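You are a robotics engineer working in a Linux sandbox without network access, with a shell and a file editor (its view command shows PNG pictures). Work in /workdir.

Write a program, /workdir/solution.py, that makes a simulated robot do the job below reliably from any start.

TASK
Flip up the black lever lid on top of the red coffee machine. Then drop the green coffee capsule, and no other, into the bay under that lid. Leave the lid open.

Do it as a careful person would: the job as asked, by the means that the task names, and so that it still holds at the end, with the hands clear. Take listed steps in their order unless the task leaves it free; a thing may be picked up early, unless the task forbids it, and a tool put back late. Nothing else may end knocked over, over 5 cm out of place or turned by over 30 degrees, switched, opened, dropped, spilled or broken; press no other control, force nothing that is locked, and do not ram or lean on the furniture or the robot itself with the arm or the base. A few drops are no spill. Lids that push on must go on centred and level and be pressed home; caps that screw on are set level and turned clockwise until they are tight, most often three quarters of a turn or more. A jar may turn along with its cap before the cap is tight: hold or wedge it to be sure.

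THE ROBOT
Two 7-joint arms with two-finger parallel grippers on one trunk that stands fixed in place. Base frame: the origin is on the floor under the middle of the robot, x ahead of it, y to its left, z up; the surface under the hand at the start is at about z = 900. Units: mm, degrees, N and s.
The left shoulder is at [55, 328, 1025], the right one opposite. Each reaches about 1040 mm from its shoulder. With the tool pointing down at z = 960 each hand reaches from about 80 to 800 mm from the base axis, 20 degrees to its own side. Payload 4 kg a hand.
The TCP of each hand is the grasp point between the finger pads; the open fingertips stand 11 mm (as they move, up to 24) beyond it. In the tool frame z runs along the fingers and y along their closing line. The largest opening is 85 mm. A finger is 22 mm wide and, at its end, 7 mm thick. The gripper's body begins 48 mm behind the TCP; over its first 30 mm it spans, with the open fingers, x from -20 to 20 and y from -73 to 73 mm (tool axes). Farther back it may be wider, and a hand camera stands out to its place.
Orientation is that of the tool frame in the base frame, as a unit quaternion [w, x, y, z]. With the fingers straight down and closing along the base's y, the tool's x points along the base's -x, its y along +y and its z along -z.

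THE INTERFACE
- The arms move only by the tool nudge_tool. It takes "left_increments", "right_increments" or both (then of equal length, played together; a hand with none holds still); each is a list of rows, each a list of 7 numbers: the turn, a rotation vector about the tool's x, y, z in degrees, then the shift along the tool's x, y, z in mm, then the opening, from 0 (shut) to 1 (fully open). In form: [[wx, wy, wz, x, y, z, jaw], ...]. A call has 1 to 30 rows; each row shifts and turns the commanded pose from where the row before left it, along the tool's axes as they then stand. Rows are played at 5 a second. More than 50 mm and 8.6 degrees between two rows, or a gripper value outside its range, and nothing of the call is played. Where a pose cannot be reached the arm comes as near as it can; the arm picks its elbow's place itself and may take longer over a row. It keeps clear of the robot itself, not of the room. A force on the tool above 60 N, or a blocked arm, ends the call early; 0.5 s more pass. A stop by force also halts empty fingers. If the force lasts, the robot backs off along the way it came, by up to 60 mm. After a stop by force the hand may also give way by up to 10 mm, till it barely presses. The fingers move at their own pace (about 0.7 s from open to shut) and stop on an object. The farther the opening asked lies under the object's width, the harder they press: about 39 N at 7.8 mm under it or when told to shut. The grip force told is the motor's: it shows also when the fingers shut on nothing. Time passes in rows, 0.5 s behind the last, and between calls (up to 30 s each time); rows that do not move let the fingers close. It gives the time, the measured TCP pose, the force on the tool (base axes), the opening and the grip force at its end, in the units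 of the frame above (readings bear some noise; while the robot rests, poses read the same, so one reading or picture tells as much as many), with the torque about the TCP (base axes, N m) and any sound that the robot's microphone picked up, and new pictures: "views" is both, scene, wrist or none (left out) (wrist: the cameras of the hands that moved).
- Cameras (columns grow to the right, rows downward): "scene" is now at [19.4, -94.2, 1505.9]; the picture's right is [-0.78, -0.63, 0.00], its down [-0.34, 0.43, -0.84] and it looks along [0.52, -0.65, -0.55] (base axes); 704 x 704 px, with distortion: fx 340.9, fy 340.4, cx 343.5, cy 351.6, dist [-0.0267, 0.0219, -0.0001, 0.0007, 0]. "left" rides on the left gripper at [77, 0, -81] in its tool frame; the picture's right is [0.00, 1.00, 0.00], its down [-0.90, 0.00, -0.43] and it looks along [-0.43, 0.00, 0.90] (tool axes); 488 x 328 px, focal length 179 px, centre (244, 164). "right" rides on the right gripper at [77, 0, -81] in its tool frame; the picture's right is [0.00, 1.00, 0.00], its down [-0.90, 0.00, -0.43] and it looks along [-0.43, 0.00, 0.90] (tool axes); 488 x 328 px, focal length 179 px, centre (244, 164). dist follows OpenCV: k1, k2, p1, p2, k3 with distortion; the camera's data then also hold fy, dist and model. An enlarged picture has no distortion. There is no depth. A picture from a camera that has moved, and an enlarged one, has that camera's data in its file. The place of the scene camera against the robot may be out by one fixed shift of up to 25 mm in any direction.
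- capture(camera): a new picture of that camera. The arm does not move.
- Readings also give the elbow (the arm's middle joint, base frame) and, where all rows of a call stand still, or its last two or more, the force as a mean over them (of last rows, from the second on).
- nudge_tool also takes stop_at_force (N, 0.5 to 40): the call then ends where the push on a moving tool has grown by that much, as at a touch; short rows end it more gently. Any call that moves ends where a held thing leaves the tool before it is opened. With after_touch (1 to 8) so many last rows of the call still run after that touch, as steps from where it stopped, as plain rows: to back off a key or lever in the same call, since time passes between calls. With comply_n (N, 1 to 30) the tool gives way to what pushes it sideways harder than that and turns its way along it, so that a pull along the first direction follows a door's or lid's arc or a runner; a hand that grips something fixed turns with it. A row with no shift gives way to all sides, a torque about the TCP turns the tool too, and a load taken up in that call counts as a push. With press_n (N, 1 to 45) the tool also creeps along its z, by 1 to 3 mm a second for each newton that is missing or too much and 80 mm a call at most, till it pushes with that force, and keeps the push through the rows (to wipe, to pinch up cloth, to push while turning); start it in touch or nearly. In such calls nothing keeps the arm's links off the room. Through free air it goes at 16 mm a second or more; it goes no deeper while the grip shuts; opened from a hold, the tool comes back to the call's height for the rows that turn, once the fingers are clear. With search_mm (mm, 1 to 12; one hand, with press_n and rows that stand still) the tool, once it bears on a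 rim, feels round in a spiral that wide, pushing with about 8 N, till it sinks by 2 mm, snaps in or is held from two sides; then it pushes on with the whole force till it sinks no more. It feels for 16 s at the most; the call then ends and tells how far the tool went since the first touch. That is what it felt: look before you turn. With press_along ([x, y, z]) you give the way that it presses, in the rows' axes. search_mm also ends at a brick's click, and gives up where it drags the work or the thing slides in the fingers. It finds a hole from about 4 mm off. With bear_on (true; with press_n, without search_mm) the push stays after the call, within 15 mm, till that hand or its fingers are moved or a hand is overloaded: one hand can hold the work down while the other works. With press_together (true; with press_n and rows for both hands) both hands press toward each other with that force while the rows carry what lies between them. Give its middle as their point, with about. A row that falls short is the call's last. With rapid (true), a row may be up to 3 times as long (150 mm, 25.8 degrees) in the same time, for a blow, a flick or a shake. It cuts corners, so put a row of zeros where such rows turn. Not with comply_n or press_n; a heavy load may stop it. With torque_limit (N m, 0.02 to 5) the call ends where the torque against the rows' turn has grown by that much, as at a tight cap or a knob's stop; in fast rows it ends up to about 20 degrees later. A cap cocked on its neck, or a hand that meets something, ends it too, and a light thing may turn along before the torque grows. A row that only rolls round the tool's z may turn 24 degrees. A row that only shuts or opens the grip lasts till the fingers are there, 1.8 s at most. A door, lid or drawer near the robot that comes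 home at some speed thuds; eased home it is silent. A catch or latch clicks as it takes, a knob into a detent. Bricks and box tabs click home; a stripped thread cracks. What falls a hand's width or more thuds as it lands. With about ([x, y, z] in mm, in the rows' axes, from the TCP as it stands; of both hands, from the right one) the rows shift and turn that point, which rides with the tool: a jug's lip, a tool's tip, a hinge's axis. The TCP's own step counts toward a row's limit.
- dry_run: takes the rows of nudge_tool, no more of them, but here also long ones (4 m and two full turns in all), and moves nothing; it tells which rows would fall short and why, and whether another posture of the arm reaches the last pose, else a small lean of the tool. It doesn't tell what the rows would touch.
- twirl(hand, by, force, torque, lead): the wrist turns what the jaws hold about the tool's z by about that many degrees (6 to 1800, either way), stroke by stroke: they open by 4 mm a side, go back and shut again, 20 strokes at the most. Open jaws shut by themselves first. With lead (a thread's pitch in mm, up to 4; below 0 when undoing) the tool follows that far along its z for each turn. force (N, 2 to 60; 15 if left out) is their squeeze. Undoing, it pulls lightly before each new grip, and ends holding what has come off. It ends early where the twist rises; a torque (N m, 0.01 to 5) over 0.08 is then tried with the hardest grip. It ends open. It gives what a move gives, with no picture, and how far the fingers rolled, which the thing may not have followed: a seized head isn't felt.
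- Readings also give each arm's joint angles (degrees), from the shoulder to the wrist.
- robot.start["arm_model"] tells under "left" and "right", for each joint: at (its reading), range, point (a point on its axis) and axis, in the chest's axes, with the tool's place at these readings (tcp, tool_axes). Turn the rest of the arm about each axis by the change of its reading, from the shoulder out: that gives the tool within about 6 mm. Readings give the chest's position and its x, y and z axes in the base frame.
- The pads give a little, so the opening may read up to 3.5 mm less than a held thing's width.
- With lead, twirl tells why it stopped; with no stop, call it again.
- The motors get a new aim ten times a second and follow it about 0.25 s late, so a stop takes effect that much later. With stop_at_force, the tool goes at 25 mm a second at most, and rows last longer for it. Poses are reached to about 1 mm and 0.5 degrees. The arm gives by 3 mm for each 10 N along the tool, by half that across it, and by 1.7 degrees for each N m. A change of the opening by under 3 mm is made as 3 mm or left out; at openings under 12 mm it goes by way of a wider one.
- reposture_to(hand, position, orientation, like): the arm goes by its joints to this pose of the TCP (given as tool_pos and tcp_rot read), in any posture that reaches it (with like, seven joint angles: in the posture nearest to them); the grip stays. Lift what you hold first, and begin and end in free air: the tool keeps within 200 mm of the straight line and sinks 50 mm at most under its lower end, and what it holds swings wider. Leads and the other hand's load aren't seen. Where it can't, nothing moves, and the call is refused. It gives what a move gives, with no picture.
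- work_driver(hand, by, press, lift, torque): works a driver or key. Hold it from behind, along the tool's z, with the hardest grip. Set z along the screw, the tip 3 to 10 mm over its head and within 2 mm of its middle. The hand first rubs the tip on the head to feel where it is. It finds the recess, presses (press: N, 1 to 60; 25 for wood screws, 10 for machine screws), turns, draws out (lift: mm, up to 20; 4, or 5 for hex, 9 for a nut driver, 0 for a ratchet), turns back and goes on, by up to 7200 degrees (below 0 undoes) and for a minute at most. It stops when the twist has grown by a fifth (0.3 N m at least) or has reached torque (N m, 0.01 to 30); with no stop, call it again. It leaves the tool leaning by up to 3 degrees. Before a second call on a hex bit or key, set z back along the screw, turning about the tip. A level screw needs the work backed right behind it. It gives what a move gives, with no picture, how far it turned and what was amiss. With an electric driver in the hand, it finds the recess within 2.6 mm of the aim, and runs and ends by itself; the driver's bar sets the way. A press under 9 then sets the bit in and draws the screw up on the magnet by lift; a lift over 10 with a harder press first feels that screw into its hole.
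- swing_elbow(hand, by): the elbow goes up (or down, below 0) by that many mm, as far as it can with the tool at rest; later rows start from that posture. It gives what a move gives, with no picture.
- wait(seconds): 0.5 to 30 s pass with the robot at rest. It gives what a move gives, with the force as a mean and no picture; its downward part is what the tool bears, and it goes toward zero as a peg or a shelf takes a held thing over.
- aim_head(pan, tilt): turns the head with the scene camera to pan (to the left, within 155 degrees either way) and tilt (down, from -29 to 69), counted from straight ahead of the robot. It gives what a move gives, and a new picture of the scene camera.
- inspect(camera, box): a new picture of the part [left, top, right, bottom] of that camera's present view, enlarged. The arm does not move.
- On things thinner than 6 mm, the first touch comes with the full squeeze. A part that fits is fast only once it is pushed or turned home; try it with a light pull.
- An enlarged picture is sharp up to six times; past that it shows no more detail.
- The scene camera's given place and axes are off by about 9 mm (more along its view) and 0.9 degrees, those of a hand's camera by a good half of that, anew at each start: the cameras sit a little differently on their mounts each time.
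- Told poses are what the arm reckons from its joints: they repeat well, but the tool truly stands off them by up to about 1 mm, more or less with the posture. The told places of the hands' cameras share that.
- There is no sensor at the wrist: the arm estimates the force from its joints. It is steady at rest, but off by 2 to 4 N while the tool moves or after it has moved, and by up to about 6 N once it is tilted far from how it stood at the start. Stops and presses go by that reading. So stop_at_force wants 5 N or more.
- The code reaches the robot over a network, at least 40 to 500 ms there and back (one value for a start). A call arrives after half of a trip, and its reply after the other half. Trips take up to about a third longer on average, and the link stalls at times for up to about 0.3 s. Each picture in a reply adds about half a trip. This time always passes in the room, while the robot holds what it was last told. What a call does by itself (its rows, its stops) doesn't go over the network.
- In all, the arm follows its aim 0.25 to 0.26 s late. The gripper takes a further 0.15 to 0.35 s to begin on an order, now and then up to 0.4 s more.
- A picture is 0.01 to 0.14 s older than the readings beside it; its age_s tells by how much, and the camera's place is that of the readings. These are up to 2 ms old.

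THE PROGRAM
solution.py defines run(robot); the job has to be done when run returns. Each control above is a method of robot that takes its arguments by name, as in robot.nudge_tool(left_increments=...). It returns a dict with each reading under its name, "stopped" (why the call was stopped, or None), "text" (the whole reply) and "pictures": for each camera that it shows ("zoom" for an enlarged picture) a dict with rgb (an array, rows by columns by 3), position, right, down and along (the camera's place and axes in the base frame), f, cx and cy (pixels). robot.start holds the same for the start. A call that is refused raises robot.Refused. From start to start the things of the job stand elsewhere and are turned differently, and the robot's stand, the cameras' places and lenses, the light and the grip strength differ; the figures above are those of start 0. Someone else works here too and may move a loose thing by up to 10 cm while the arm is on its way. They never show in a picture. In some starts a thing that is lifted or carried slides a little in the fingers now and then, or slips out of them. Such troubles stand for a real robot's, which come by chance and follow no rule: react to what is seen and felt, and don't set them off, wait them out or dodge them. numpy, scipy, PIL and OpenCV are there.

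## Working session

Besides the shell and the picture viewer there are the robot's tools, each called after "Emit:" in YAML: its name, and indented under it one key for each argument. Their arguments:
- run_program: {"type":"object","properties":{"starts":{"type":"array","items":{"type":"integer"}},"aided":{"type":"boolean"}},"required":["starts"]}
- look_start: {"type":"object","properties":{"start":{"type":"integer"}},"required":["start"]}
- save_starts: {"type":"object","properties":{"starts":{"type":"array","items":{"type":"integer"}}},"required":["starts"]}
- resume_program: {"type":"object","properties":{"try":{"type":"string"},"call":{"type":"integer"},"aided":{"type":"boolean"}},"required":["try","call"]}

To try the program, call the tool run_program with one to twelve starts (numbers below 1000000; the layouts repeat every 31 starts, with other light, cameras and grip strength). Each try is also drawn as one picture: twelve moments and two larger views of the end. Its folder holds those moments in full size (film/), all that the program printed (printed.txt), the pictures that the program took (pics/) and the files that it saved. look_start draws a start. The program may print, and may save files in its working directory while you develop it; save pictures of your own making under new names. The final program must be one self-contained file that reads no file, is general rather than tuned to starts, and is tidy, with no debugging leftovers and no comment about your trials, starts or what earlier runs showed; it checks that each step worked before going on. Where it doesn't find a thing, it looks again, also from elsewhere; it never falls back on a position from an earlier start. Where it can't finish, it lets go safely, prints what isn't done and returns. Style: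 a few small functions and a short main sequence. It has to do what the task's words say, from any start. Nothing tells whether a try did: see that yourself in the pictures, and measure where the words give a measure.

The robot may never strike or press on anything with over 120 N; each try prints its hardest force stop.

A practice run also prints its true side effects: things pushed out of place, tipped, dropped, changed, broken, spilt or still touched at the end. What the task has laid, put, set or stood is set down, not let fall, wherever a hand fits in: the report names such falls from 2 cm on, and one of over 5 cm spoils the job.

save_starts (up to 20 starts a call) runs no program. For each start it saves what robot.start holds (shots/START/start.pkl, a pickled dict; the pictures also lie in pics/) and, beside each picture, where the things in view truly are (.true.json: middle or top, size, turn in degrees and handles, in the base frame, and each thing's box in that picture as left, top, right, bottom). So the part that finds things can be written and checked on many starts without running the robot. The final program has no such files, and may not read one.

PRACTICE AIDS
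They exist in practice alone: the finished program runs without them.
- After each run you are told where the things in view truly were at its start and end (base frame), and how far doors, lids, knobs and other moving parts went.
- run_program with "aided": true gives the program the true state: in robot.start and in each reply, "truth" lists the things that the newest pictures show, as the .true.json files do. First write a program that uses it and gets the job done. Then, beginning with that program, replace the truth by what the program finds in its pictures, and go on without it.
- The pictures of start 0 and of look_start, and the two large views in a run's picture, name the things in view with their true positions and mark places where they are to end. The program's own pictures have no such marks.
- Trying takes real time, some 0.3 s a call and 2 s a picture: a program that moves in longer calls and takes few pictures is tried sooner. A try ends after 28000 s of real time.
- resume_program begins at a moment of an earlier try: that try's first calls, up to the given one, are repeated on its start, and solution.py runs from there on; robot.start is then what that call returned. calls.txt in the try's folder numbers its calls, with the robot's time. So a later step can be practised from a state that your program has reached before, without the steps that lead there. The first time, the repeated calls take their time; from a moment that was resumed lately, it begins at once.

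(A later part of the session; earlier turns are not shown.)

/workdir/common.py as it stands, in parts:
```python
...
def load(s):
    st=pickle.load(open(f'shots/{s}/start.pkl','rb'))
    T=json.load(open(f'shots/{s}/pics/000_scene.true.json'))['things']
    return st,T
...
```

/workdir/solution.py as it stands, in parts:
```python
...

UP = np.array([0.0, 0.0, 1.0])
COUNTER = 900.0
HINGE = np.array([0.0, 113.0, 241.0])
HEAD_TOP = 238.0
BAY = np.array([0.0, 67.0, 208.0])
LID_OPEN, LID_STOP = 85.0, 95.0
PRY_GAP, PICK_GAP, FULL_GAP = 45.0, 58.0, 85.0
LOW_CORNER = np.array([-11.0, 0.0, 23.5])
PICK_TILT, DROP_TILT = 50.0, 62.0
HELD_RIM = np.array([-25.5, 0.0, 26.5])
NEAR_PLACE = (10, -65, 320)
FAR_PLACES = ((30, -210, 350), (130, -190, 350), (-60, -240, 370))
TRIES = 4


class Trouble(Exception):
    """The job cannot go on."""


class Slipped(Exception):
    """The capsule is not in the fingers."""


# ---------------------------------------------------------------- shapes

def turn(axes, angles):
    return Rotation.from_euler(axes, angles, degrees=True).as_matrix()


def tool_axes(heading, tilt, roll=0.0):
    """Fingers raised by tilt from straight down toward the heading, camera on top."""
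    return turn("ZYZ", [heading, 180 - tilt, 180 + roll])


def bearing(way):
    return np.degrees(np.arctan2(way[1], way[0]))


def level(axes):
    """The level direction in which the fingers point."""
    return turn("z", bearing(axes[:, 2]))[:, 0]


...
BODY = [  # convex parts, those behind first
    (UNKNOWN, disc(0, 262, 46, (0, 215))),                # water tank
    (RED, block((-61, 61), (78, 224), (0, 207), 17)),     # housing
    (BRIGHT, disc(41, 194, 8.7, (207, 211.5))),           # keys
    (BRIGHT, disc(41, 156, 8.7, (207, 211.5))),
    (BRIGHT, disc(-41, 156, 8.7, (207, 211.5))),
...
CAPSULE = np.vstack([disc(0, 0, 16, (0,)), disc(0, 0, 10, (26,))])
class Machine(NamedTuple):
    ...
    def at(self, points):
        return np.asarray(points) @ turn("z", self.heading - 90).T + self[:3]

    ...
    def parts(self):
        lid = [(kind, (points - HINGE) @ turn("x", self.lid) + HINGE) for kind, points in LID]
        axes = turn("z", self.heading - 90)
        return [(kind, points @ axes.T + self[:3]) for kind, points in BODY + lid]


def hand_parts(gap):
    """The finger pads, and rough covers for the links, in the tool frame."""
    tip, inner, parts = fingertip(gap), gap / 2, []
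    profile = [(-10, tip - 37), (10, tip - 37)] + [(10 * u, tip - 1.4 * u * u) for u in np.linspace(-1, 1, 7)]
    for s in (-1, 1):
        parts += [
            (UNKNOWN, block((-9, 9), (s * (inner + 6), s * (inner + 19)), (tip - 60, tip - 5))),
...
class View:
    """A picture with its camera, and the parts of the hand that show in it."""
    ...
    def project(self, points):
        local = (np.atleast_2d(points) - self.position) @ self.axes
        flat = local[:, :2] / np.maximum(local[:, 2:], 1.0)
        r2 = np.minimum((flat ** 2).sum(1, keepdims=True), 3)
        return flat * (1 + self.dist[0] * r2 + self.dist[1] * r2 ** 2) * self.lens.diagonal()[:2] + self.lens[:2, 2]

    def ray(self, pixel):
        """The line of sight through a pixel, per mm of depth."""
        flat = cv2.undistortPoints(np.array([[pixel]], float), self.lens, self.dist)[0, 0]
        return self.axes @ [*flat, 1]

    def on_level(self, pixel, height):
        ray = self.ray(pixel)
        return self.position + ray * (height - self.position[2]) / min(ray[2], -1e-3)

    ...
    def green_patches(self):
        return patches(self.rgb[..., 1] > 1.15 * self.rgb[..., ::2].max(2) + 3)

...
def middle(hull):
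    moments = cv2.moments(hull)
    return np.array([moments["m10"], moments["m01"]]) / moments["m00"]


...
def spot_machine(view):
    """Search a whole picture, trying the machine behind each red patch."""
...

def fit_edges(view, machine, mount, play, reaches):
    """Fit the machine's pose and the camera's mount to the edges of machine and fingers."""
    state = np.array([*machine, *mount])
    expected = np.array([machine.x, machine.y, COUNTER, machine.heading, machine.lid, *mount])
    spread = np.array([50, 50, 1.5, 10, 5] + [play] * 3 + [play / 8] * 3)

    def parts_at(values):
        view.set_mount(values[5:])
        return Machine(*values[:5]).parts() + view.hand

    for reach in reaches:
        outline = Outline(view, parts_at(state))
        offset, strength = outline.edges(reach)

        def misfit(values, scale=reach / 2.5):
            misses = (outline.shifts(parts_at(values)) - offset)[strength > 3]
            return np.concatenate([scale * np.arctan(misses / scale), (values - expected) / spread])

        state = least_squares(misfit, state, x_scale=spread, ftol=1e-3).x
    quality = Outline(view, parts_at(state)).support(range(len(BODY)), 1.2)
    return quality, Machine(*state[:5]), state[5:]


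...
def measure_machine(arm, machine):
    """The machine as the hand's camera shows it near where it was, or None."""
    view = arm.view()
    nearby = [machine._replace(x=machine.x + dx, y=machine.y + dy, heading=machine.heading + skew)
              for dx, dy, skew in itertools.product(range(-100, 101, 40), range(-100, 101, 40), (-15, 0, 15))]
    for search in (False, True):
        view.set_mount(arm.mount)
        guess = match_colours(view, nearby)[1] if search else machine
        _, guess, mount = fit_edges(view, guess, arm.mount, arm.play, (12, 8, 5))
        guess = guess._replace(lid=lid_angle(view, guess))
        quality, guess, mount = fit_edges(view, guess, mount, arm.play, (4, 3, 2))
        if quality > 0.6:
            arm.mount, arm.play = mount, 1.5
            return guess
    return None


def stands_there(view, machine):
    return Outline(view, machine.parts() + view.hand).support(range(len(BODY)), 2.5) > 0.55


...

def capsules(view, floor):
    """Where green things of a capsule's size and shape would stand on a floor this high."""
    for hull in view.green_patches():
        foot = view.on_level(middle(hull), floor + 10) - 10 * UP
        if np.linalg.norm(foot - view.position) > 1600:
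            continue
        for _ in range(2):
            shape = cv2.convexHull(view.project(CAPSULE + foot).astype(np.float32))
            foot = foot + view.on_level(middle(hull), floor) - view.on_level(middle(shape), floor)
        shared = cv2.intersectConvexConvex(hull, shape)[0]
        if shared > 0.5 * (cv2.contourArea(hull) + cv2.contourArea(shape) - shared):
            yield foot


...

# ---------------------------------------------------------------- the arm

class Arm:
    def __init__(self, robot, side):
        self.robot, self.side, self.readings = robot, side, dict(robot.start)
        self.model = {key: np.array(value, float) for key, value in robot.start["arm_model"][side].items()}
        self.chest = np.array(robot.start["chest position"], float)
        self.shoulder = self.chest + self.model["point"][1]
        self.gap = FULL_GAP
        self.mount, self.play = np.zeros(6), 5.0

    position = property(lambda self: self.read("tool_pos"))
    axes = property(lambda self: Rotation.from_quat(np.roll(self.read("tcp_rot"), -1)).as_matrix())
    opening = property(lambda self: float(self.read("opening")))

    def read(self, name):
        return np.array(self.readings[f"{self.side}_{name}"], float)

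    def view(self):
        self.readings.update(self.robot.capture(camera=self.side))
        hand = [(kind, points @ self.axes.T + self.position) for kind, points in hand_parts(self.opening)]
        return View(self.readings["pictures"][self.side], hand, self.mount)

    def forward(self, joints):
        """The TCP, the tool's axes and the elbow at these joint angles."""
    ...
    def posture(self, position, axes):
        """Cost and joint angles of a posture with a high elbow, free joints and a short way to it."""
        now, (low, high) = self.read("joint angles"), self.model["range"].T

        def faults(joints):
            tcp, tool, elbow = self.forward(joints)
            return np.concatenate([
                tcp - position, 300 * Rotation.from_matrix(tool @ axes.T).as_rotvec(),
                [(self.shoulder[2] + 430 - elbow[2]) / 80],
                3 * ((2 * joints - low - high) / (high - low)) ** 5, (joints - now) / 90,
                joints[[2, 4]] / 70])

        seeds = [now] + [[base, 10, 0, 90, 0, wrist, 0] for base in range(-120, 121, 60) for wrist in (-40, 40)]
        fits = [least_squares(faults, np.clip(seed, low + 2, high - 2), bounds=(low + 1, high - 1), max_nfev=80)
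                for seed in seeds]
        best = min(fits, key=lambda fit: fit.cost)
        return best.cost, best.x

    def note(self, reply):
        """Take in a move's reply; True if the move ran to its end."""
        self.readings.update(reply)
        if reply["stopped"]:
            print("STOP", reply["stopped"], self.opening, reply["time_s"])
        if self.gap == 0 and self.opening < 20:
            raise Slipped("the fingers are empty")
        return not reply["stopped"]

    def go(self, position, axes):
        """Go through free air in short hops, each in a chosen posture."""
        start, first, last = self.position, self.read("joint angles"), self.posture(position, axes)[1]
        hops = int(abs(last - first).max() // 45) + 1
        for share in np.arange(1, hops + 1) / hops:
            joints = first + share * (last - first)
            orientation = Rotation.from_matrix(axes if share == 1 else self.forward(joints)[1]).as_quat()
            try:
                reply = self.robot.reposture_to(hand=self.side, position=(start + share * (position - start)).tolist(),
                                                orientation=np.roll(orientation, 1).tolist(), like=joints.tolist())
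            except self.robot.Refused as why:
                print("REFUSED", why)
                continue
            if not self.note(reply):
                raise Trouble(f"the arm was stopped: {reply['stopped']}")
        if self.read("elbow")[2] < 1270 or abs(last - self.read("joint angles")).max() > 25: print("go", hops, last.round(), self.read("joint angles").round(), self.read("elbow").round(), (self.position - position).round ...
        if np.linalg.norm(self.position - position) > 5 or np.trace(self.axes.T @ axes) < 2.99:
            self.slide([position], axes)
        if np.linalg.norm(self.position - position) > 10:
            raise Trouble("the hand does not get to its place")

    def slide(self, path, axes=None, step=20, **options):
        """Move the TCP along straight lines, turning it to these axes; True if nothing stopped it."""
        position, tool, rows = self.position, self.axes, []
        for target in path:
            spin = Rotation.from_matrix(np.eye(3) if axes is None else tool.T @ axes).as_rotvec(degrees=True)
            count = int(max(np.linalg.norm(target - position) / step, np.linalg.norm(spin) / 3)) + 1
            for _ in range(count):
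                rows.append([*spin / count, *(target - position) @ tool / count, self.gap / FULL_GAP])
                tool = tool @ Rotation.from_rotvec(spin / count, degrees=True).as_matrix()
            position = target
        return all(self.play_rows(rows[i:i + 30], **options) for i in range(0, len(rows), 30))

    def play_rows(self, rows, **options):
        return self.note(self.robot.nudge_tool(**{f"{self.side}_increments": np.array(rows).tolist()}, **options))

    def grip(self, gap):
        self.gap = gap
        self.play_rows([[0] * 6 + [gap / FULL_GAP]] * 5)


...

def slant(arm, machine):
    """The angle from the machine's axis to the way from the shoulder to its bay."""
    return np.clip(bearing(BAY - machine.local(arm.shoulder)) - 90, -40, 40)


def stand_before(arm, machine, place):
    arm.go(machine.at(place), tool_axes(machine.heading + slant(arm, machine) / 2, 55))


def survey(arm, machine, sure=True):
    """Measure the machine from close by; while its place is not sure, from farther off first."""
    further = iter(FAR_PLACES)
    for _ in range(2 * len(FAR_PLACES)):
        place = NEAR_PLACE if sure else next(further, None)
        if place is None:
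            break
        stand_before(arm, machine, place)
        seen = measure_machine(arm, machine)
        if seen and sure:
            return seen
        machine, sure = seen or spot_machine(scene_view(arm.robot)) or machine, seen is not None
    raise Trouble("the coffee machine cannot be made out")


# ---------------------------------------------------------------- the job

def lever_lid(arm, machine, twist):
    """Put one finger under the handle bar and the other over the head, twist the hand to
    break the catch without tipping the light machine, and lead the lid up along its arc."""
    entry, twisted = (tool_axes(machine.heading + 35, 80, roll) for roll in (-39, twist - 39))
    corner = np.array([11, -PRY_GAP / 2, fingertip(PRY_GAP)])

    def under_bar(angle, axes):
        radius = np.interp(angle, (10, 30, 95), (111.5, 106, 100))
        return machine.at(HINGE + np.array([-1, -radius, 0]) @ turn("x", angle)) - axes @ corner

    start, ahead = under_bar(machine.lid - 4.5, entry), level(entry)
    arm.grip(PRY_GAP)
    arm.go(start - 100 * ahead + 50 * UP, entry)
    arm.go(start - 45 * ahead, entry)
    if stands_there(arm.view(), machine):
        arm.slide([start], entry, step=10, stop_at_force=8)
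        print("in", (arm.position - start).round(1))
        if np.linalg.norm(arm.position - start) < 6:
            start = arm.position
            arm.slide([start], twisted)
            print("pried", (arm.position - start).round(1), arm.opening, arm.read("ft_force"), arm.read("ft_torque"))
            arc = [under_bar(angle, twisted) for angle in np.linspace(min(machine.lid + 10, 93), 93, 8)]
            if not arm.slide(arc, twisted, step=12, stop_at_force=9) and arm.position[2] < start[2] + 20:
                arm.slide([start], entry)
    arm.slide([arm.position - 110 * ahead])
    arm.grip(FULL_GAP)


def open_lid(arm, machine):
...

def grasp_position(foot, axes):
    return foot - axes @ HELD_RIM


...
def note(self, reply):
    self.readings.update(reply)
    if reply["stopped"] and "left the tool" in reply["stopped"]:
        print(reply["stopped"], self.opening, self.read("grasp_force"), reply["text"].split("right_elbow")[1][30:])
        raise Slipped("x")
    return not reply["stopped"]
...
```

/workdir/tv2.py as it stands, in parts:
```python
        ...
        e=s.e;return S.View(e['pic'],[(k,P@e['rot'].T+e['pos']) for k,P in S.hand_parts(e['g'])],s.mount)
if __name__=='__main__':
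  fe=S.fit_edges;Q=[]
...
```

```bash
cd /workdir && python - <<'E'
s=open('sol_v1.py').read()

def between(s,a,b,new):
    i=s.index(a); j=s.index(b,i) if b else len(s)
    return s[:i]+new+s[j:]

s=between(s,'UP = np.array','# ---------------------------------------------------------------- shapes','''UP = np.array([0.0, 0.0, 1.0])
COUNTER = 900.0
CARRY_HEIGHT, SAFE_HEIGHT = COUNTER + 130, COUNTER + 330  # TCP over low things, and over all things
TRIES = 4

# In the machine's frame
HINGE = np.array([0.0, 113.0, 241.0])
HEAD_TOP, TRAY_TOP = 238.0, 19.0
MOUTH, MOUTH_SIZE = np.array([0.0, 67.0, HEAD_TOP]), np.array([42.0, 44.0])  # the bay's opening
NEAR_PLACE = (10, -65, 320)  # where the TCP stands to look at the machine
FAR_PLACES = ((30, -210, 350), (130, -190, 350), (-60, -240, 370))
LID_OPEN, LID_STOP = 85.0, 95.0

# Openings of the fingers, and points in the tool frame
RELEASE_GAP, PRY_GAP, PICK_GAP, FULL_GAP = 46.0, 45.0, 58.0, 85.0
PINCH_GAPS = (30.0, 24.5)  # a light grip across the capsule, or from end to end
LOW_CORNER = np.array([-11.0, 0.0, 23.5])  # the fingertips' lowest point
HELD_RIM = np.array([-18.0, 0.0, 26.5])  # the middle of a held capsule's underside
HAND_BALLS = np.array([[0, -35, 5, 15], [0, 35, 5, 15], [0, -40, -50, 28], [0, 40, -50, 28],
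                       [77, 0, -81, 25], [0, 0, -110, 50], [0, 0, -200, 55], [0, 0, -300, 60]])
WRIST = np.array([0.0, 0.0, -310.0])


class Trouble(Exception):
    """The job cannot go on."""


class Missed(Exception):
    """The capsule is not where it should be, so it has to be looked for again."""


''')

s=s.replace('play, reaches','doubt, reaches').replace('[play] * 3 + [play / 8]','[doubt] * 3 + [doubt / 8]').replace('arm.play,','arm.doubt,').replace('arm.play =','arm.doubt =')

s=s.replace('''        return [(kind, points @ axes.T + self[:3]) for kind, points in BODY + lid]
''','''        return [(kind, points @ axes.T + self[:3]) for kind, points in BODY + lid]

    def distance(self, points):
        """How far each point is from the machine, taken as a set of boxes."""
        corners = [self.local(part) for _, part in self.parts()]
        low, high = np.array([(part.min(0), part.max(0)) for part in corners]).swapaxes(0, 1)
        local = self.local(points)[..., None, :]
        return np.linalg.norm(local - local.clip(low, high), axis=-1).min(-1)
''')

s=between(s,'def capsules(view, floor)','# ---------------------------------------------------------------- the arm','''def floor_under(view, pixel, machine):
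    """The height of the surface on which a capsule seen at this pixel rests."""
    for height, front, back in ((HEAD_TOP, 9, 110), (TRAY_TOP, -31, 70)):
        x, y, _ = machine.local(view.on_level(pixel, machine.z + height + 12))
        if abs(x) < 50 and front < y < back:
            return machine.z + height
    return machine.z


def capsules(view, machine):
    """The feet of the green things that have a capsule's size and shape."""
    for hull in view.green_patches():
        floor = floor_under(view, middle(hull), machine)
        foot = view.on_level(middle(hull), floor + 10) - 10 * UP
        if np.linalg.norm(foot - view.position) > 1600:
            continue
        for _ in range(2):
            shape = cv2.convexHull(view.project(CAPSULE + foot).astype(np.float32))
            foot = foot + view.on_level(middle(hull), floor) - view.on_level(middle(shape), floor)
        shared = cv2.intersectConvexConvex(hull, shape)[0]
        if shared > 0.5 * (cv2.contourArea(hull) + cv2.contourArea(shape) - shared):
            yield foot


def capsule_near(view, machine, place, within):
    for foot in capsules(view, machine):
        if np.linalg.norm(foot - place) < within:
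            return foot
    raise Missed("the capsule is not where it was seen")


def held_capsule(arm):
    """The middle of the held capsule's underside in the tool frame."""
    view = arm.view()
    expected = arm.position + arm.axes @ HELD_RIM
    depth = (expected - view.position) @ view.axes[:, 2]
    for hull in view.green_patches():
        rim = view.position + depth * view.ray(middle(hull))
        if np.linalg.norm(rim - expected) < 25:
            return (rim - arm.position) @ arm.axes
    raise Missed("the capsule is not between the fingers")


def in_bay(view, machine):
    """Whether the capsule shows inside the bay's mouth, with no part of it standing out."""
    for hull in view.green_patches():
        outline = machine.local([view.on_level(pixel, machine.z + HEAD_TOP) for pixel in hull[:, 0]])
        offsets = (outline - MOUTH)[:, :2]
        if (abs(offsets) < MOUTH_SIZE / 2 + 6).all() and np.ptp(offsets, axis=0).max() > 12:
            return True
    return False


''')

s=s.replace('''        self.gap = FULL_GAP
        self.mount, self.play = np.zeros(6), 5.0
''','''        self.gap, self.holding = FULL_GAP, False
        self.mount, self.doubt = np.zeros(6), 5.0  # the hand camera's correction, and how unsure it is
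''')
s=s.replace('''    opening = property(lambda self: float(self.read("opening")))
''','''    opening = property(lambda self: float(self.read("opening")))
    squeezing = property(lambda self: self.read("grasp_force") > 5)
''')

s=between(s,'    def note(self, reply)','    def slide(self','''    def note(self, reply):
        """Take in a move's reply; True if the move ran to its end."""
        self.readings.update(reply)
        if reply["stopped"]: print("DBG stop", reply["stopped"][:70], self.opening, self.read("grasp_force"), self.position.round(), reply["time_s"])
        if self.holding and (not self.squeezing or "left the tool" in (reply["stopped"] or "")):
            self.holding = False
            raise Missed("the capsule slipped out of the fingers")
        return not reply["stopped"]

    def go(self, position, axes):
        """Go through free air in hops, each in a chosen posture; short and gentle ones with a load."""
        start, first, last = self.position, self.read("joint angles"), self.posture(position, axes)[1]
        swing, way = abs(last - first).max(), np.linalg.norm(position - start)
        hops = int(max(swing / 30, way / 100) if self.holding else swing / 45) + 1
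        for share in np.arange(1, hops + 1) / hops:
            joints, place = first + share * (last - first), start + share * (position - start)
            tool = axes if share == 1 else self.forward(joints)[1]
            try:
                arrived = self.note(self.robot.reposture_to(
                    hand=self.side, position=place.tolist(), like=joints.tolist(),
                    orientation=np.roll(Rotation.from_matrix(tool).as_quat(), 1).tolist()))
            except self.robot.Refused:
                print("DBG refused", joints.round(), self.readings["time_s"])
                arrived = self.slide([place], tool)
            if not arrived:
                raise Trouble(f"the arm was stopped ({self.readings['stopped']})")
        if self.read("elbow")[2] < 1250: print("DBG go", hops, last.round(), self.read("joint angles").round(), self.read("elbow").round(), self.readings["time_s"])
        if np.linalg.norm(self.position - position) > 5 or np.trace(self.axes.T @ axes) < 2.99:
            self.slide([position], axes)
        if np.linalg.norm(self.position - position) > 10:
            raise Trouble("the hand does not get to its place")

''')
s=s.replace('''        best = min(fits, key=lambda fit: fit.cost)
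        return best.cost, best.x
''','''        return min(fits, key=lambda fit: fit.cost).x
''').replace('self.posture(position, axes)[1]','self.posture(position, axes)').replace('"""Cost and joint angles of a posture with','"""The joint angles of a posture with')

s=between(s,'    def grip(self, gap)','def slant(','''    def rise(self, height):
        if self.position[2] < height - 5:
            self.slide([np.array([*self.position[:2], height])], step=15 if self.holding else 25)

    def grip(self, gap):
        self.gap, self.holding = gap, False
        self.play_rows([[0] * 6 + [gap / FULL_GAP]] * 5)


# ---------------------------------------------------------------- looking for things

def head_view(robot, pan):
    return View(robot.aim_head(pan=float(np.clip(pan, -150, 150)), tilt=35)["pictures"]["scene"])


def look_around(arm, toward, tilt):
    """Views of both cameras, with the hand raised over one part of the counter after another."""
    for heading in toward + np.array([0, -40, 40, -80, 80]):
        arm.rise(SAFE_HEIGHT)
        lookout = arm.shoulder + turn("z", heading) @ [330, 0, SAFE_HEIGHT + 10 - arm.shoulder[2]]
        arm.go(lookout, tool_axes(heading, tilt))
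        yield arm.view()
        yield head_view(arm.robot, heading)


def find_machine(robot, arms):
    pan = robot.start["head pan, tilt"][0]
    arm = arms["left" if pan > 0 else "right"]
    for view in itertools.chain([View(robot.start["pictures"]["scene"])], look_around(arm, pan, 60)):
        machine = spot_machine(view)
        if machine:
            return machine
    raise Trouble("the coffee machine is nowhere to be seen")


def find_capsule(arm, machine):
    """The foot of the green capsule."""
    for view in itertools.chain([arm.view()], look_around(arm, bearing(machine.at(MOUTH) - arm.shoulder), 40)):
        feet = [foot for foot in capsules(view, machine) if np.linalg.norm(foot - arm.shoulder) < 980]
        if feet:
            return min(feet, key=lambda foot: np.linalg.norm(foot - machine[:3]))
    raise Trouble("the green capsule is nowhere within reach")


''')
s=s.replace('bearing(BAY - machine.local','bearing(MOUTH - machine.local')

s=between(s,'def survey(','# ---------------------------------------------------------------- the job','''def survey(arm, machine, sure=True):
    """Measure the machine from close by; while its place is not sure, from farther off first."""
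    for far_place in FAR_PLACES * 2:
        if not sure:
            stand_before(arm, machine, far_place)
            seen = measure_machine(arm, machine)
            if not seen:
                machine = spot_machine(head_view(arm.robot, bearing(machine))) or machine
                continue
            machine = seen
        stand_before(arm, machine, NEAR_PLACE)
        seen, sure = measure_machine(arm, machine), False
        if seen:
            return seen
    raise Trouble("the coffee machine cannot be made out")


''')
s=s.replace('''        print("in", (arm.position - start).round(1))\n''','').replace('''            print("pried", (arm.position - start).round(1), arm.opening, arm.read("ft_force"), arm.read("ft_torque"))\n''','')

s=between(s,'def grasp_position(',None,'''def approach(foot, axes, back):
    """The TCP's stations on its way to a capsule: high above it, close by, and round it."""
    grasp = foot - axes @ HELD_RIM
    close = grasp + (20 if back > 50 else 55) * UP - back * level(axes)
    return np.array([[*close[:2], SAFE_HEIGHT] - 20 * level(axes), close, grasp])


def choose_grasp(arm, machine, foot, preferred):
    """Tool axes and run-up for a grasp that is in easy reach and keeps the hand off the machine."""
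    def cost(option):
        skew, tilt, back = option
        axes = tool_axes(machine.heading + skew, tilt)
        high, close, grasp = stations = approach(foot, axes, back)
        reach = np.linalg.norm(stations + axes @ WRIST - arm.shoulder, axis=1)
        balls = np.vstack([np.linspace(high, close, 6), grasp])[:, None] + HAND_BALLS[:, :3] @ axes.T
        room = (machine.distance(balls) - HAND_BALLS[:, 3]).min()
        return (abs(skew - preferred) + 3 * tilt + back + 15 * max(0, 12 - room)
                + 5 * max(0, 310 - reach.min(), reach.max() - 700))

    skew, tilt, back = min(itertools.product(range(-90, 91, 10), (50, 62, 76), (30, 100)), key=cost)
    print("DBG grasp", machine.local(foot).round(), skew, tilt, back, round(cost((skew, tilt, back)) - 180), arm.readings["time_s"])
    return tool_axes(machine.heading + skew, tilt), back


def pinch(arm):
    """Close the fingers lightly on the capsule."""
    for gap in PINCH_GAPS:
        arm.grip(gap)
        print("DBG pinch", arm.opening, arm.read("grasp_force"))
        if arm.squeezing:
            break
    if not arm.squeezing or arm.opening > 37:
        raise Missed("the fingers did not close squarely on the capsule")
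    held_capsule(arm)
    arm.holding = True


def withdraw(arm, machine, height):
    """Raise the hand; if it is under the machine's head, draw it back first."""
    x, y, z = machine.local(arm.position)
    if abs(x) < 90 and y > -50 and z < 150:
        arm.slide([arm.position + 15 * UP - (y + 60) * level(arm.axes)], step=15)
    arm.rise(height)


def pick_capsule(arm, machine, foot, preferred):
    """Come down on the capsule, looking again at each station; gives the pose of the grasp."""
    axes, back = choose_grasp(arm, machine, foot, preferred)
    arm.grip(PICK_GAP)
    arm.go(approach(foot, axes, back)[0], axes)
    foot = capsule_near(arm.view(), machine, foot, 40)
    arm.slide(approach(foot, axes, back)[:2], axes)
    foot = capsule_near(arm.view(), machine, foot, 10)
    if not arm.slide(approach(foot, axes, back)[2:], axes, stop_at_force=10):
        raise Missed("something is in the hand's way")
    capsule_near(arm.view(), machine, foot, 7)
    pinch(arm)
    return arm.position, axes


def carry(arm, machine, position, axes):
    """Take the capsule to a place before the machine's top, keeping it low where the way is free."""
    x, y, _ = machine.local(arm.position)
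    withdraw(arm, machine, CARRY_HEIGHT if y < -70 else SAFE_HEIGHT)
    if y < -70 and abs(x) > 120:
        arm.go(machine.at([70 * np.sign(x), -90, CARRY_HEIGHT - COUNTER]), axes)
    arm.go(position, axes)


def drop_capsule(arm, machine):
    """Lower the held capsule into the bay's mouth and let go."""
    def over_bay(rim, rise):
        position = machine.at(MOUTH) - axes @ rim
        return np.array([*position[:2], machine.z + HEAD_TOP + 3 + rise - (axes @ LOW_CORNER)[2]])

    for _ in range(TRIES):
        axes = tool_axes(machine.heading + slant(arm, machine), 62)
        carry(arm, machine, over_bay(HELD_RIM, 55) - 110 * level(axes), axes)
        if stands_there(arm.view(), machine):
            arm.slide([over_bay(held_capsule(arm), 28)], axes, step=15)
            target = over_bay(held_capsule(arm), 0)
            arm.slide([target + 20 * UP, target], axes, step=8, stop_at_force=8)
            print("DBG down", (arm.position - target).round(1), held_capsule(arm).round(1))
            if np.linalg.norm(arm.position - target) < 5:
                return arm.grip(RELEASE_GAP)
            arm.rise(SAFE_HEIGHT - 20)
        machine = survey(arm, machine)
    raise Trouble("the capsule does not go into the bay")


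def put_back(arm, position, axes):
    arm.rise(SAFE_HEIGHT)
    arm.go(np.array([*position[:2], SAFE_HEIGHT]), axes)
    arm.slide([position], axes, stop_at_force=10)
    arm.grip(PICK_GAP)


def load_capsule(arm, machine):
    """Fetch the capsule and drop it in, again and again until it is seen in the bay."""
    for preferred in (0, 0, 20, -20) * TRIES:
        grasp = None
        try:
            grasp = pick_capsule(arm, machine, find_capsule(arm, machine), preferred)
            drop_capsule(arm, machine)
        except Missed as why:
            print(f"Looking again: {why}.")
            arm.grip(PICK_GAP)
        finally:
            if arm.holding:
                put_back(arm, *grasp)
        withdraw(arm, machine, SAFE_HEIGHT - 10)
        arm.grip(FULL_GAP)
        if grasp:
            machine = survey(arm, machine)
            if in_bay(arm.view(), machine):
                return machine
    raise Trouble("the capsule could not be brought to the bay")


def stand_clear(arm):
    """Let go, and draw the hand back and up."""
    arm.grip(max(arm.gap, PICK_GAP))
    arm.slide([arm.position + 15 * UP - 100 * level(arm.axes)], stop_at_force=15)
    arm.rise(SAFE_HEIGHT)


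def run(robot):
    arms = {side: Arm(robot, side) for side in ("left", "right")}
    arm, left_to_do = None, "the lid is not open and the capsule is not in the bay"
    try:
        machine = find_machine(robot, arms)
        arm = min(arms.values(), key=lambda arm: np.linalg.norm(arm.shoulder - machine[:3]))
        arm.rise(SAFE_HEIGHT)
        machine = open_lid(arm, survey(arm, machine, sure=False))
        left_to_do = "the capsule is not in the bay"
        machine = load_capsule(arm, machine)
        left_to_do = "the lid is not fully open"
        machine = open_lid(arm, machine)
        print("Done: the lid is open and the green capsule lies in the bay.")
    except (Trouble, Missed, robot.Refused) as why:
        print(f"Not done: {left_to_do}, because {why}.")
    if arm:
        stand_clear(arm)
''')
open('main.py','w').write(s)
E
cp main.py solution.py; python -c "import solution"; python -m pyflakes solution.py 2>/dev/null; wc -l solution.py
```

```text
761 solution.py
```

```bash
cd /workdir && python - <<'E'
s=open('main.py').read()
def between(s,a,b,new):
    i=s.index(a); j=s.index(b,i) if b else len(s)
    return s[:i]+new+s[j:]
s=s.replace('''looking again at each station; gives the pose of the grasp."""''','''looking again at each station, and take it."""''').replace('''    pinch(arm)
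    return arm.position, axes
''','''    pinch(arm)
''')
s=between(s,'def put_back(','def stand_clear(','''def deliver_capsule(arm, machine):
    """Drop the capsule in; failing that, set it down where it was taken."""
    position, axes = arm.position, arm.axes
    try:
        drop_capsule(arm, machine)
    finally:
        if arm.holding:
            arm.rise(SAFE_HEIGHT)
            arm.go(np.array([*position[:2], SAFE_HEIGHT]), axes)
            arm.slide([position], axes, stop_at_force=10)
            arm.grip(PICK_GAP)


def load_capsule(arm, machine):
    """Fetch the capsule and drop it in, as often as it takes to see it in the bay."""
    for preferred_skew in (0, 0, 20, -20) * TRIES:
        taken = False
        try:
            pick_capsule(arm, machine, find_capsule(arm, machine), preferred_skew)
            taken = True
            deliver_capsule(arm, machine)
        except Missed as why:
            print(f"Looking again: {why}.")
            arm.grip(PICK_GAP)
        withdraw(arm, machine, SAFE_HEIGHT - 10)
        arm.grip(FULL_GAP)
        if taken:
            machine = survey(arm, machine)
            if in_bay(arm.view(), machine):
                return machine
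    raise Trouble("it is missed or lost every time")


''')
s=s.replace('''def choose_grasp(arm, machine, foot, preferred):''','''def choose_grasp(arm, machine, foot, preferred_skew):''').replace('abs(skew - preferred)','abs(skew - preferred_skew)').replace('def pick_capsule(arm, machine, foot, preferred)','def pick_capsule(arm, machine, foot, preferred_skew)').replace('choose_grasp(arm, machine, foot, preferred)\n','choose_grasp(arm, machine, foot, preferred_skew)\n')
open('main.py','w').write(s)
E
cp main.py solution.py; python -c "import solution"; grep -n "preferred" solution.py
```

```text
626:def choose_grasp(arm, machine, foot, preferred_skew):
635:        return (abs(skew - preferred_skew) + 3 * tilt + back + 15 * max(0, 12 - room)
664:def pick_capsule(arm, machine, foot, preferred_skew):
666:    axes, back = choose_grasp(arm, machine, foot, preferred_skew)
723:    for preferred_skew in (0, 0, 20, -20) * TRIES:
726:            pick_capsule(arm, machine, find_capsule(arm, machine), preferred_skew)
```

Emit:
run_program:
  starts: [130,118,125]

```text
start 130: the program ran to its end; ended at 177 s after 93 calls; force stops 0; side effects: none; picture: runs/023_start130/film.png
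truly, at the start (base frame, mm): capsule lid middle [889.0, -299.0, 1142.0], turned to -0.0 degrees (shut 0.0, open 95.0); coffee capsule middle [271.0, -620.0, 913.0], turned 58.0 degrees; front left hob knob middle [369.0, 318.0, 783.0], turned to 0.0 degrees (shut 0.0, open 270.0); oven function dial middle [317.0, 379.0, 785.0], turned to 0.0 degrees (shut 0.0, open 180.0); back left hob knob middle [410.0, 268.0, 783.0], turned to 0.0 degrees (shut 0.0, open 270.0); capsule box middle [652.0, -606.0, 942.0], turned 40.0 degrees; back right hob knob middle [545.0, 107.0, 783.0], turned to 0.0 degrees (shut 0.0, open 270.0)
truly, at the end (base frame, mm): capsule lid middle [953.0, -338.0, 1209.0], turned to 95.0 degrees (shut 0.0, open 95.0); coffee capsule middle [911.0, -308.0, 1121.0], turned 33.0 degrees; capsule bay top [908.0, -310.0, 1108.0], turned -122.0 degrees; front left hob knob middle [369.0, 318.0, 783.0], turned to 0.0 degrees (shut 0.0, open 270.0); oven function dial middle [317.0, 379.0, 785.0], turned to 0.0 degrees (shut 0.0, open 180.0); back left hob knob middle [410.0, 268.0, 783.0], turned to 0.0 degrees (shut 0.0, open 270.0); capsule coffee machine middle [979.0, -355.0, 1019.0], turned -122.0 degrees; coffee machine power key middle [993.0, -411.0, 1110.0], slid to -0.0 (shut 0.0, open 3.0); back right hob knob middle [545.0, 107.0, 783.0], turned to 0.0 degrees (shut 0.0, open 270.0)
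truly, parts that move: capsule lid turns from 0 (shut) to 95 (open) degrees: -0 at the start, -0 to 95 on the way, 95 at the end; front left hob knob turns from 0 (shut) to 270 (open) degrees: 0 at the start, 0 to 0 on the way, 0 at the end; oven function dial turns from 0 (shut) to 180 (open) degrees: 0 at the start, 0 to 0 on the way, 0 at the end; back left hob knob turns from 0 (shut) to 270 (open) degrees: 0 at the start, 0 to 0 on the way, 0 at the end; back right hob knob turns from 0 (shut) to 270 (open) degrees: 0 at the start, 0 to 0 on the way, 0 at the end; coffee machine power key slides from 0 (shut) to 3 (open) mm: -0 at the start, -0 to -0 on the way, -0 at the end; coffee machine lungo key slides from 0 (shut) to 3 (open) mm: -0 at the start, -0 to -0 on the way, -0 at the end; coffee machine espresso key slides from 0 (shut) to 3 (open) mm: -0 at the start, -0 to -0 on the way, -0 at the end
DBG grasp [ 600. -310.    0.] 40 50 30 40 65.3
Looking again: the capsule is not where it was seen.
DBG grasp [ 589. -260.    0.] 30 50 30 30 87.7
DBG pinch 32.9 16.8
DBG stop stopped (right hand): the held thing left the tool; the commanded pose 29.2 0.0 [ 634. -373. 1030.] 114.2
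Looking again: the capsule slipped out of the fingers.
DBG grasp [216. -36.   0.] 20 50 30 0 133.6
DBG pinch 32.9 17.0
DBG down [-0.4 -0.4 -0.4] [-21.3   1.   24.9]
Done: the lid is open and the green capsule lies in the bay.

start 118: the program ran to its end; ended at 121 s after 60 calls; force stops 0; side effects: none; picture: runs/023_start118/film.png
truly, at the start (base frame, mm): capsule lid middle [563.0, -721.0, 1142.0], turned to -0.0 degrees (shut 0.0, open 95.0); coffee capsule middle [90.0, -579.0, 913.0], turned 63.0 degrees; coffee capsule middle [173.0, -831.0, 917.0], turned -83.0 degrees; coffee capsule middle [213.0, -827.0, 917.0], turned -83.0 degrees; capsule box middle [196.0, -849.0, 942.0], turned 7.0 degrees; coffee capsule middle [178.0, -871.0, 917.0], turned -83.0 degrees; coffee capsule middle [218.0, -866.0, 917.0], turned -83.0 degrees; kitchen roll middle [113.0, -1005.0, 1045.0], turned -83.0 degrees; oven function dial middle [455.0, 159.0, 785.0], turned to 0.0 degrees (shut 0.0, open 180.0); beige pot middle [294.0, -1003.0, 1003.0], turned -83.0 degrees; front left hob knob middle [465.0, 79.0, 783.0], turned to 0.0 degrees (shut 0.0, open 270.0)
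truly, at the end (base frame, mm): capsule lid middle [594.0, -790.0, 1209.0], turned to 95.0 degrees (shut 0.0, open 95.0); coffee capsule middle [575.0, -741.0, 1121.0], turned 31.0 degrees; capsule bay top [572.0, -742.0, 1108.0], turned -155.0 degrees; capsule coffee machine middle [607.0, -817.0, 1019.0], turned -155.0 degrees; coffee machine power key middle [589.0, -873.0, 1110.0], slid to -0.0 (shut 0.0, open 3.0); oven function dial middle [455.0, 159.0, 785.0], turned to 0.0 degrees (shut 0.0, open 180.0); front left hob knob middle [465.0, 79.0, 783.0], turned to 0.0 degrees (shut 0.0, open 270.0)
truly, parts that move: capsule lid turns from 0 (shut) to 95 (open) degrees: -0 at the start, -0 to 95 on the way, 95 at the end; oven function dial turns from 0 (shut) to 180 (open) degrees: 0 at the start, 0 to 0 on the way, 0 at the end; front left hob knob turns from 0 (shut) to 270 (open) degrees: 0 at the start, 0 to 0 on the way, 0 at the end; coffee machine power key slides from 0 (shut) to 3 (open) mm: -0 at the start, -0 to -0 on the way, -0 at the end; coffee machine lungo key slides from 0 (shut) to 3 (open) mm: -0 at the start, -0 to -0 on the way, -0 at the end; coffee machine espresso key slides from 0 (shut) to 3 (open) mm: -0 at the start, -0 to -0 on the way, -0 at the end; pan cupboard door turns from 0 (shut) to 92 (open) degrees: 0 at the start, 0 to 0 on the way, 0 at the end; oven temperature dial turns from 0 (shut) to 300 (open) degrees: 0 at the start, 0 to 0 on the way, 0 at the end
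DBG grasp [ 371. -284.    0.] 60 50 30 60 54.5
DBG pinch 31.7 17.8
DBG refused [-27. -21.  39. 132.  -2.  17.  45.] 78.7
DBG refused [-34.  -7.  18. 137.  -2.  -7.  23.] 85.2
DBG refused [-40.   7.  -3. 142.  -2. -31.   2.] 86.4
DBG down [ 0.3  0.8 -0.3] [-18.7   0.2  26.2]
Done: the lid is open and the green capsule lies in the bay.

start 125: the program ran to its end; ended at 130 s after 64 calls; force stops 0; side effects: none; picture: runs/023_start125/film.png
truly, at the start (base frame, mm): capsule lid middle [399.0, -830.0, 1142.0], turned to -0.0 degrees (shut 0.0, open 95.0); coffee capsule middle [19.0, -546.0, 913.0], turned 138.0 degrees; front right hob knob middle [435.0, -364.0, 783.0], turned to 0.0 degrees (shut 0.0, open 270.0); back right hob knob middle [441.0, -300.0, 783.0], turned to 0.0 degrees (shut 0.0, open 270.0); oven temperature dial middle [429.0, -439.0, 785.0], turned to 0.0 degrees (shut 0.0, open 300.0); back left hob knob middle [459.0, -90.0, 783.0], turned to 0.0 degrees (shut 0.0, open 270.0)
truly, at the end (base frame, mm): capsule lid middle [416.0, -903.0, 1209.0], turned to 95.0 degrees (shut 0.0, open 95.0); coffee capsule middle [403.0, -854.0, 1121.0], turned 91.0 degrees; capsule bay top [404.0, -851.0, 1108.0], turned -167.0 degrees; capsule coffee machine middle [423.0, -933.0, 1019.0], turned -167.0 degrees; coffee machine power key middle [393.0, -983.0, 1110.0], slid to -0.0 (shut 0.0, open 3.0)
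truly, parts that move: capsule lid turns from 0 (shut) to 95 (open) degrees: -0 at the start, -0 to 95 on the way, 95 at the end; front right hob knob turns from 0 (shut) to 270 (open) degrees: 0 at the start, 0 to 0 on the way, 0 at the end; back right hob knob turns from 0 (shut) to 270 (open) degrees: 0 at the start, 0 to 0 on the way, 0 at the end; oven temperature dial turns from 0 (shut) to 300 (open) degrees: 0 at the start, 0 to 0 on the way, 0 at the end; back left hob knob turns from 0 (shut) to 270 (open) degrees: 0 at the start, 0 to 0 on the way, 0 at the end; coffee machine power key slides from 0 (shut) to 3 (open) mm: -0 at the start, -0 to -0 on the way, -0 at the end; coffee machine lungo key slides from 0 (shut) to 3 (open) mm: -0 at the start, -0 to -0 on the way, -0 at the end; coffee machine espresso key slides from 0 (shut) to 3 (open) mm: -0 at the start, -0 to -0 on the way, -0 at the end
DBG grasp [ 305. -320.    0.] 60 50 30 60 65.5
DBG pinch 32.3 17.1
DBG refused [-64. -30.  27. 130.  -5.  36.  67.] 88.1
DBG refused [-80. -19.   1. 133.  -8.  19.  56.] 89.9
DBG refused [-96.  -8. -24. 137. -11.   2.  46.] 95.3
DBG refused [-112.    3.  -50.  140.  -14.  -14.   35.] 97.8
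DBG refused [-128.   14.  -76.  144.  -17.  -31.   25.] 100.0
DBG down [-1.   0.5  0.2] [-22.5   1.6  24.3]
Done: the lid is open and the green capsule lies in the bay.
```

```bash
cd /workdir && cat > carrysim.py <<'E'
import sys,json,glob,pickle,io,contextlib,numpy as np
import main as S
from scipy.spatial.transform import Rotation as R
def layout(s):
    st=pickle.load(open(f'shots/{s}/start.pkl','rb')); T=[]
    for f in glob.glob(f'shots/{s}/pics/*.true.json'):
        d=json.load(open(f)); T+=d if isinstance(d,list) else d.get('things',d)
    lid=[t for t in T if t['name']=='capsule lid']; cap=[t for t in T if t['name']=='coffee capsule' and t['centre'][2]==913]
    if not lid: return st,None,None
    h=np.array(lid[0]['handles'][0]); p=np.array(lid[0]['pivot'])
    return st,S.Machine(h[0],h[1],900,S.bearing(p-h),95),(np.array([*cap[0]['centre'][:2],900.]) if cap else None)
class Rob:
    class Refused(Exception): pass
    def __init__(s,st): s.start=st; s.log=[]
    def reposture_to(s,hand,position,orientation,like):
        A=R.from_quat(np.roll(orientation,-1)).as_matrix()
        s.log.append((np.linalg.norm(np.array(position)+A@S.WRIST-s.arm.shoulder),np.array(like)))
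        return {'stopped':None,f'{hand}_tool_pos':position,f'{hand}_tcp_rot':orientation,f'{hand}_joint angles':like,f'{hand}_grasp_force':17,f'{hand}_elbow':s.arm.forward(np.array(like))[2],'time_s':0}
if __name__=='__main__':
  for s in map(int,sys.argv[2:]):
    st,m,foot=layout(s)
    if m is None: print(s,'no lid'); continue
    if foot is None: foot=m.at([400,-280,0])
    r=Rob(st); arm=min((S.Arm(r,x) for x in('left','right')),key=lambda a:np.linalg.norm(a.shoulder-m[:3])); r.arm=arm
    with contextlib.redirect_stdout(io.StringIO()):
        S.stand_before(arm,m,S.NEAR_PLACE)
        axes,back=S.choose_grasp(arm,m,foot,0); hi,cl,g=S.approach(foot,axes,back)
        r.log=[]; arm.go(hi,axes); a=[l[0] for l in r.log]; arm.go(np.array([*g[:2],S.CARRY_HEIGHT]),axes); arm.holding=True; r.log=[]
        d=S.tool_axes(m.heading+S.slant(arm,m),62)
        arm.go(m.at([70,-90,130]),S.tool_axes(m.heading+S.slant(arm,m),float(sys.argv[1]))); n=len(r.log)
        arm.go(m.at([0,67,318])-130*S.level(d),d)
    w=[int(l[0]) for l in r.log]
    print(s,m.local(foot)[:2].round(),'hover',np.round(a),'carry',w[:n],w[n:])
E
python carrysim.py 62 1 25 6 & python carrysim.py 42 1 25 6 0 4 12 17 19 20 3 > /tmp/o2; wait; echo; cat /tmp/o2
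```

```text
1 [ 308. -316.] hover [458. 477. 531.] carry [313, 288, 288, 289, 275, 236] [346, 406]
25 [ 370. -283.] hover [481. 481. 492. 530.] carry [310, 284, 269, 263] [340, 425]
6 [ 600. -309.] hover [543. 490. 529.] carry [313, 287, 302, 337, 381, 437] [494, 562]

1 [ 308. -316.] hover [458. 477. 531.] carry [334, 325, 330, 342] [372, 406]
25 [ 370. -283.] hover [481. 481. 492. 530.] carry [338, 334, 346, 367] [397, 425]
6 [ 600. -309.] hover [543. 490. 529.] carry [327, 311, 336, 386, 453, 531] [545, 562]
0 [ 316. -192.] hover [464. 481. 532.] carry [348, 333, 333, 343] [373, 407]
4 [ 421. -335.] hover [549. 509.] carry [350, 366, 410, 478, 558] [569, 583]
12 [ 515. -308.] hover [562. 502. 511.] carry [325, 330, 364, 415, 476, 545] [557, 572]
17 [ 400. -280.] hover [258. 229. 368. 528.] carry [327, 310, 318, 343] [373, 406]
19 [ 434. -305.] hover [612. 531.] carry [441, 486, 520, 542, 555] [564, 581]
20 [ 511. -126.] hover [482. 534. 580.] carry [436, 397, 363, 337, 322] [353, 387]
3 [ 360. -123.] hover [596. 512.] carry [465, 530, 593] [601, 617]
```

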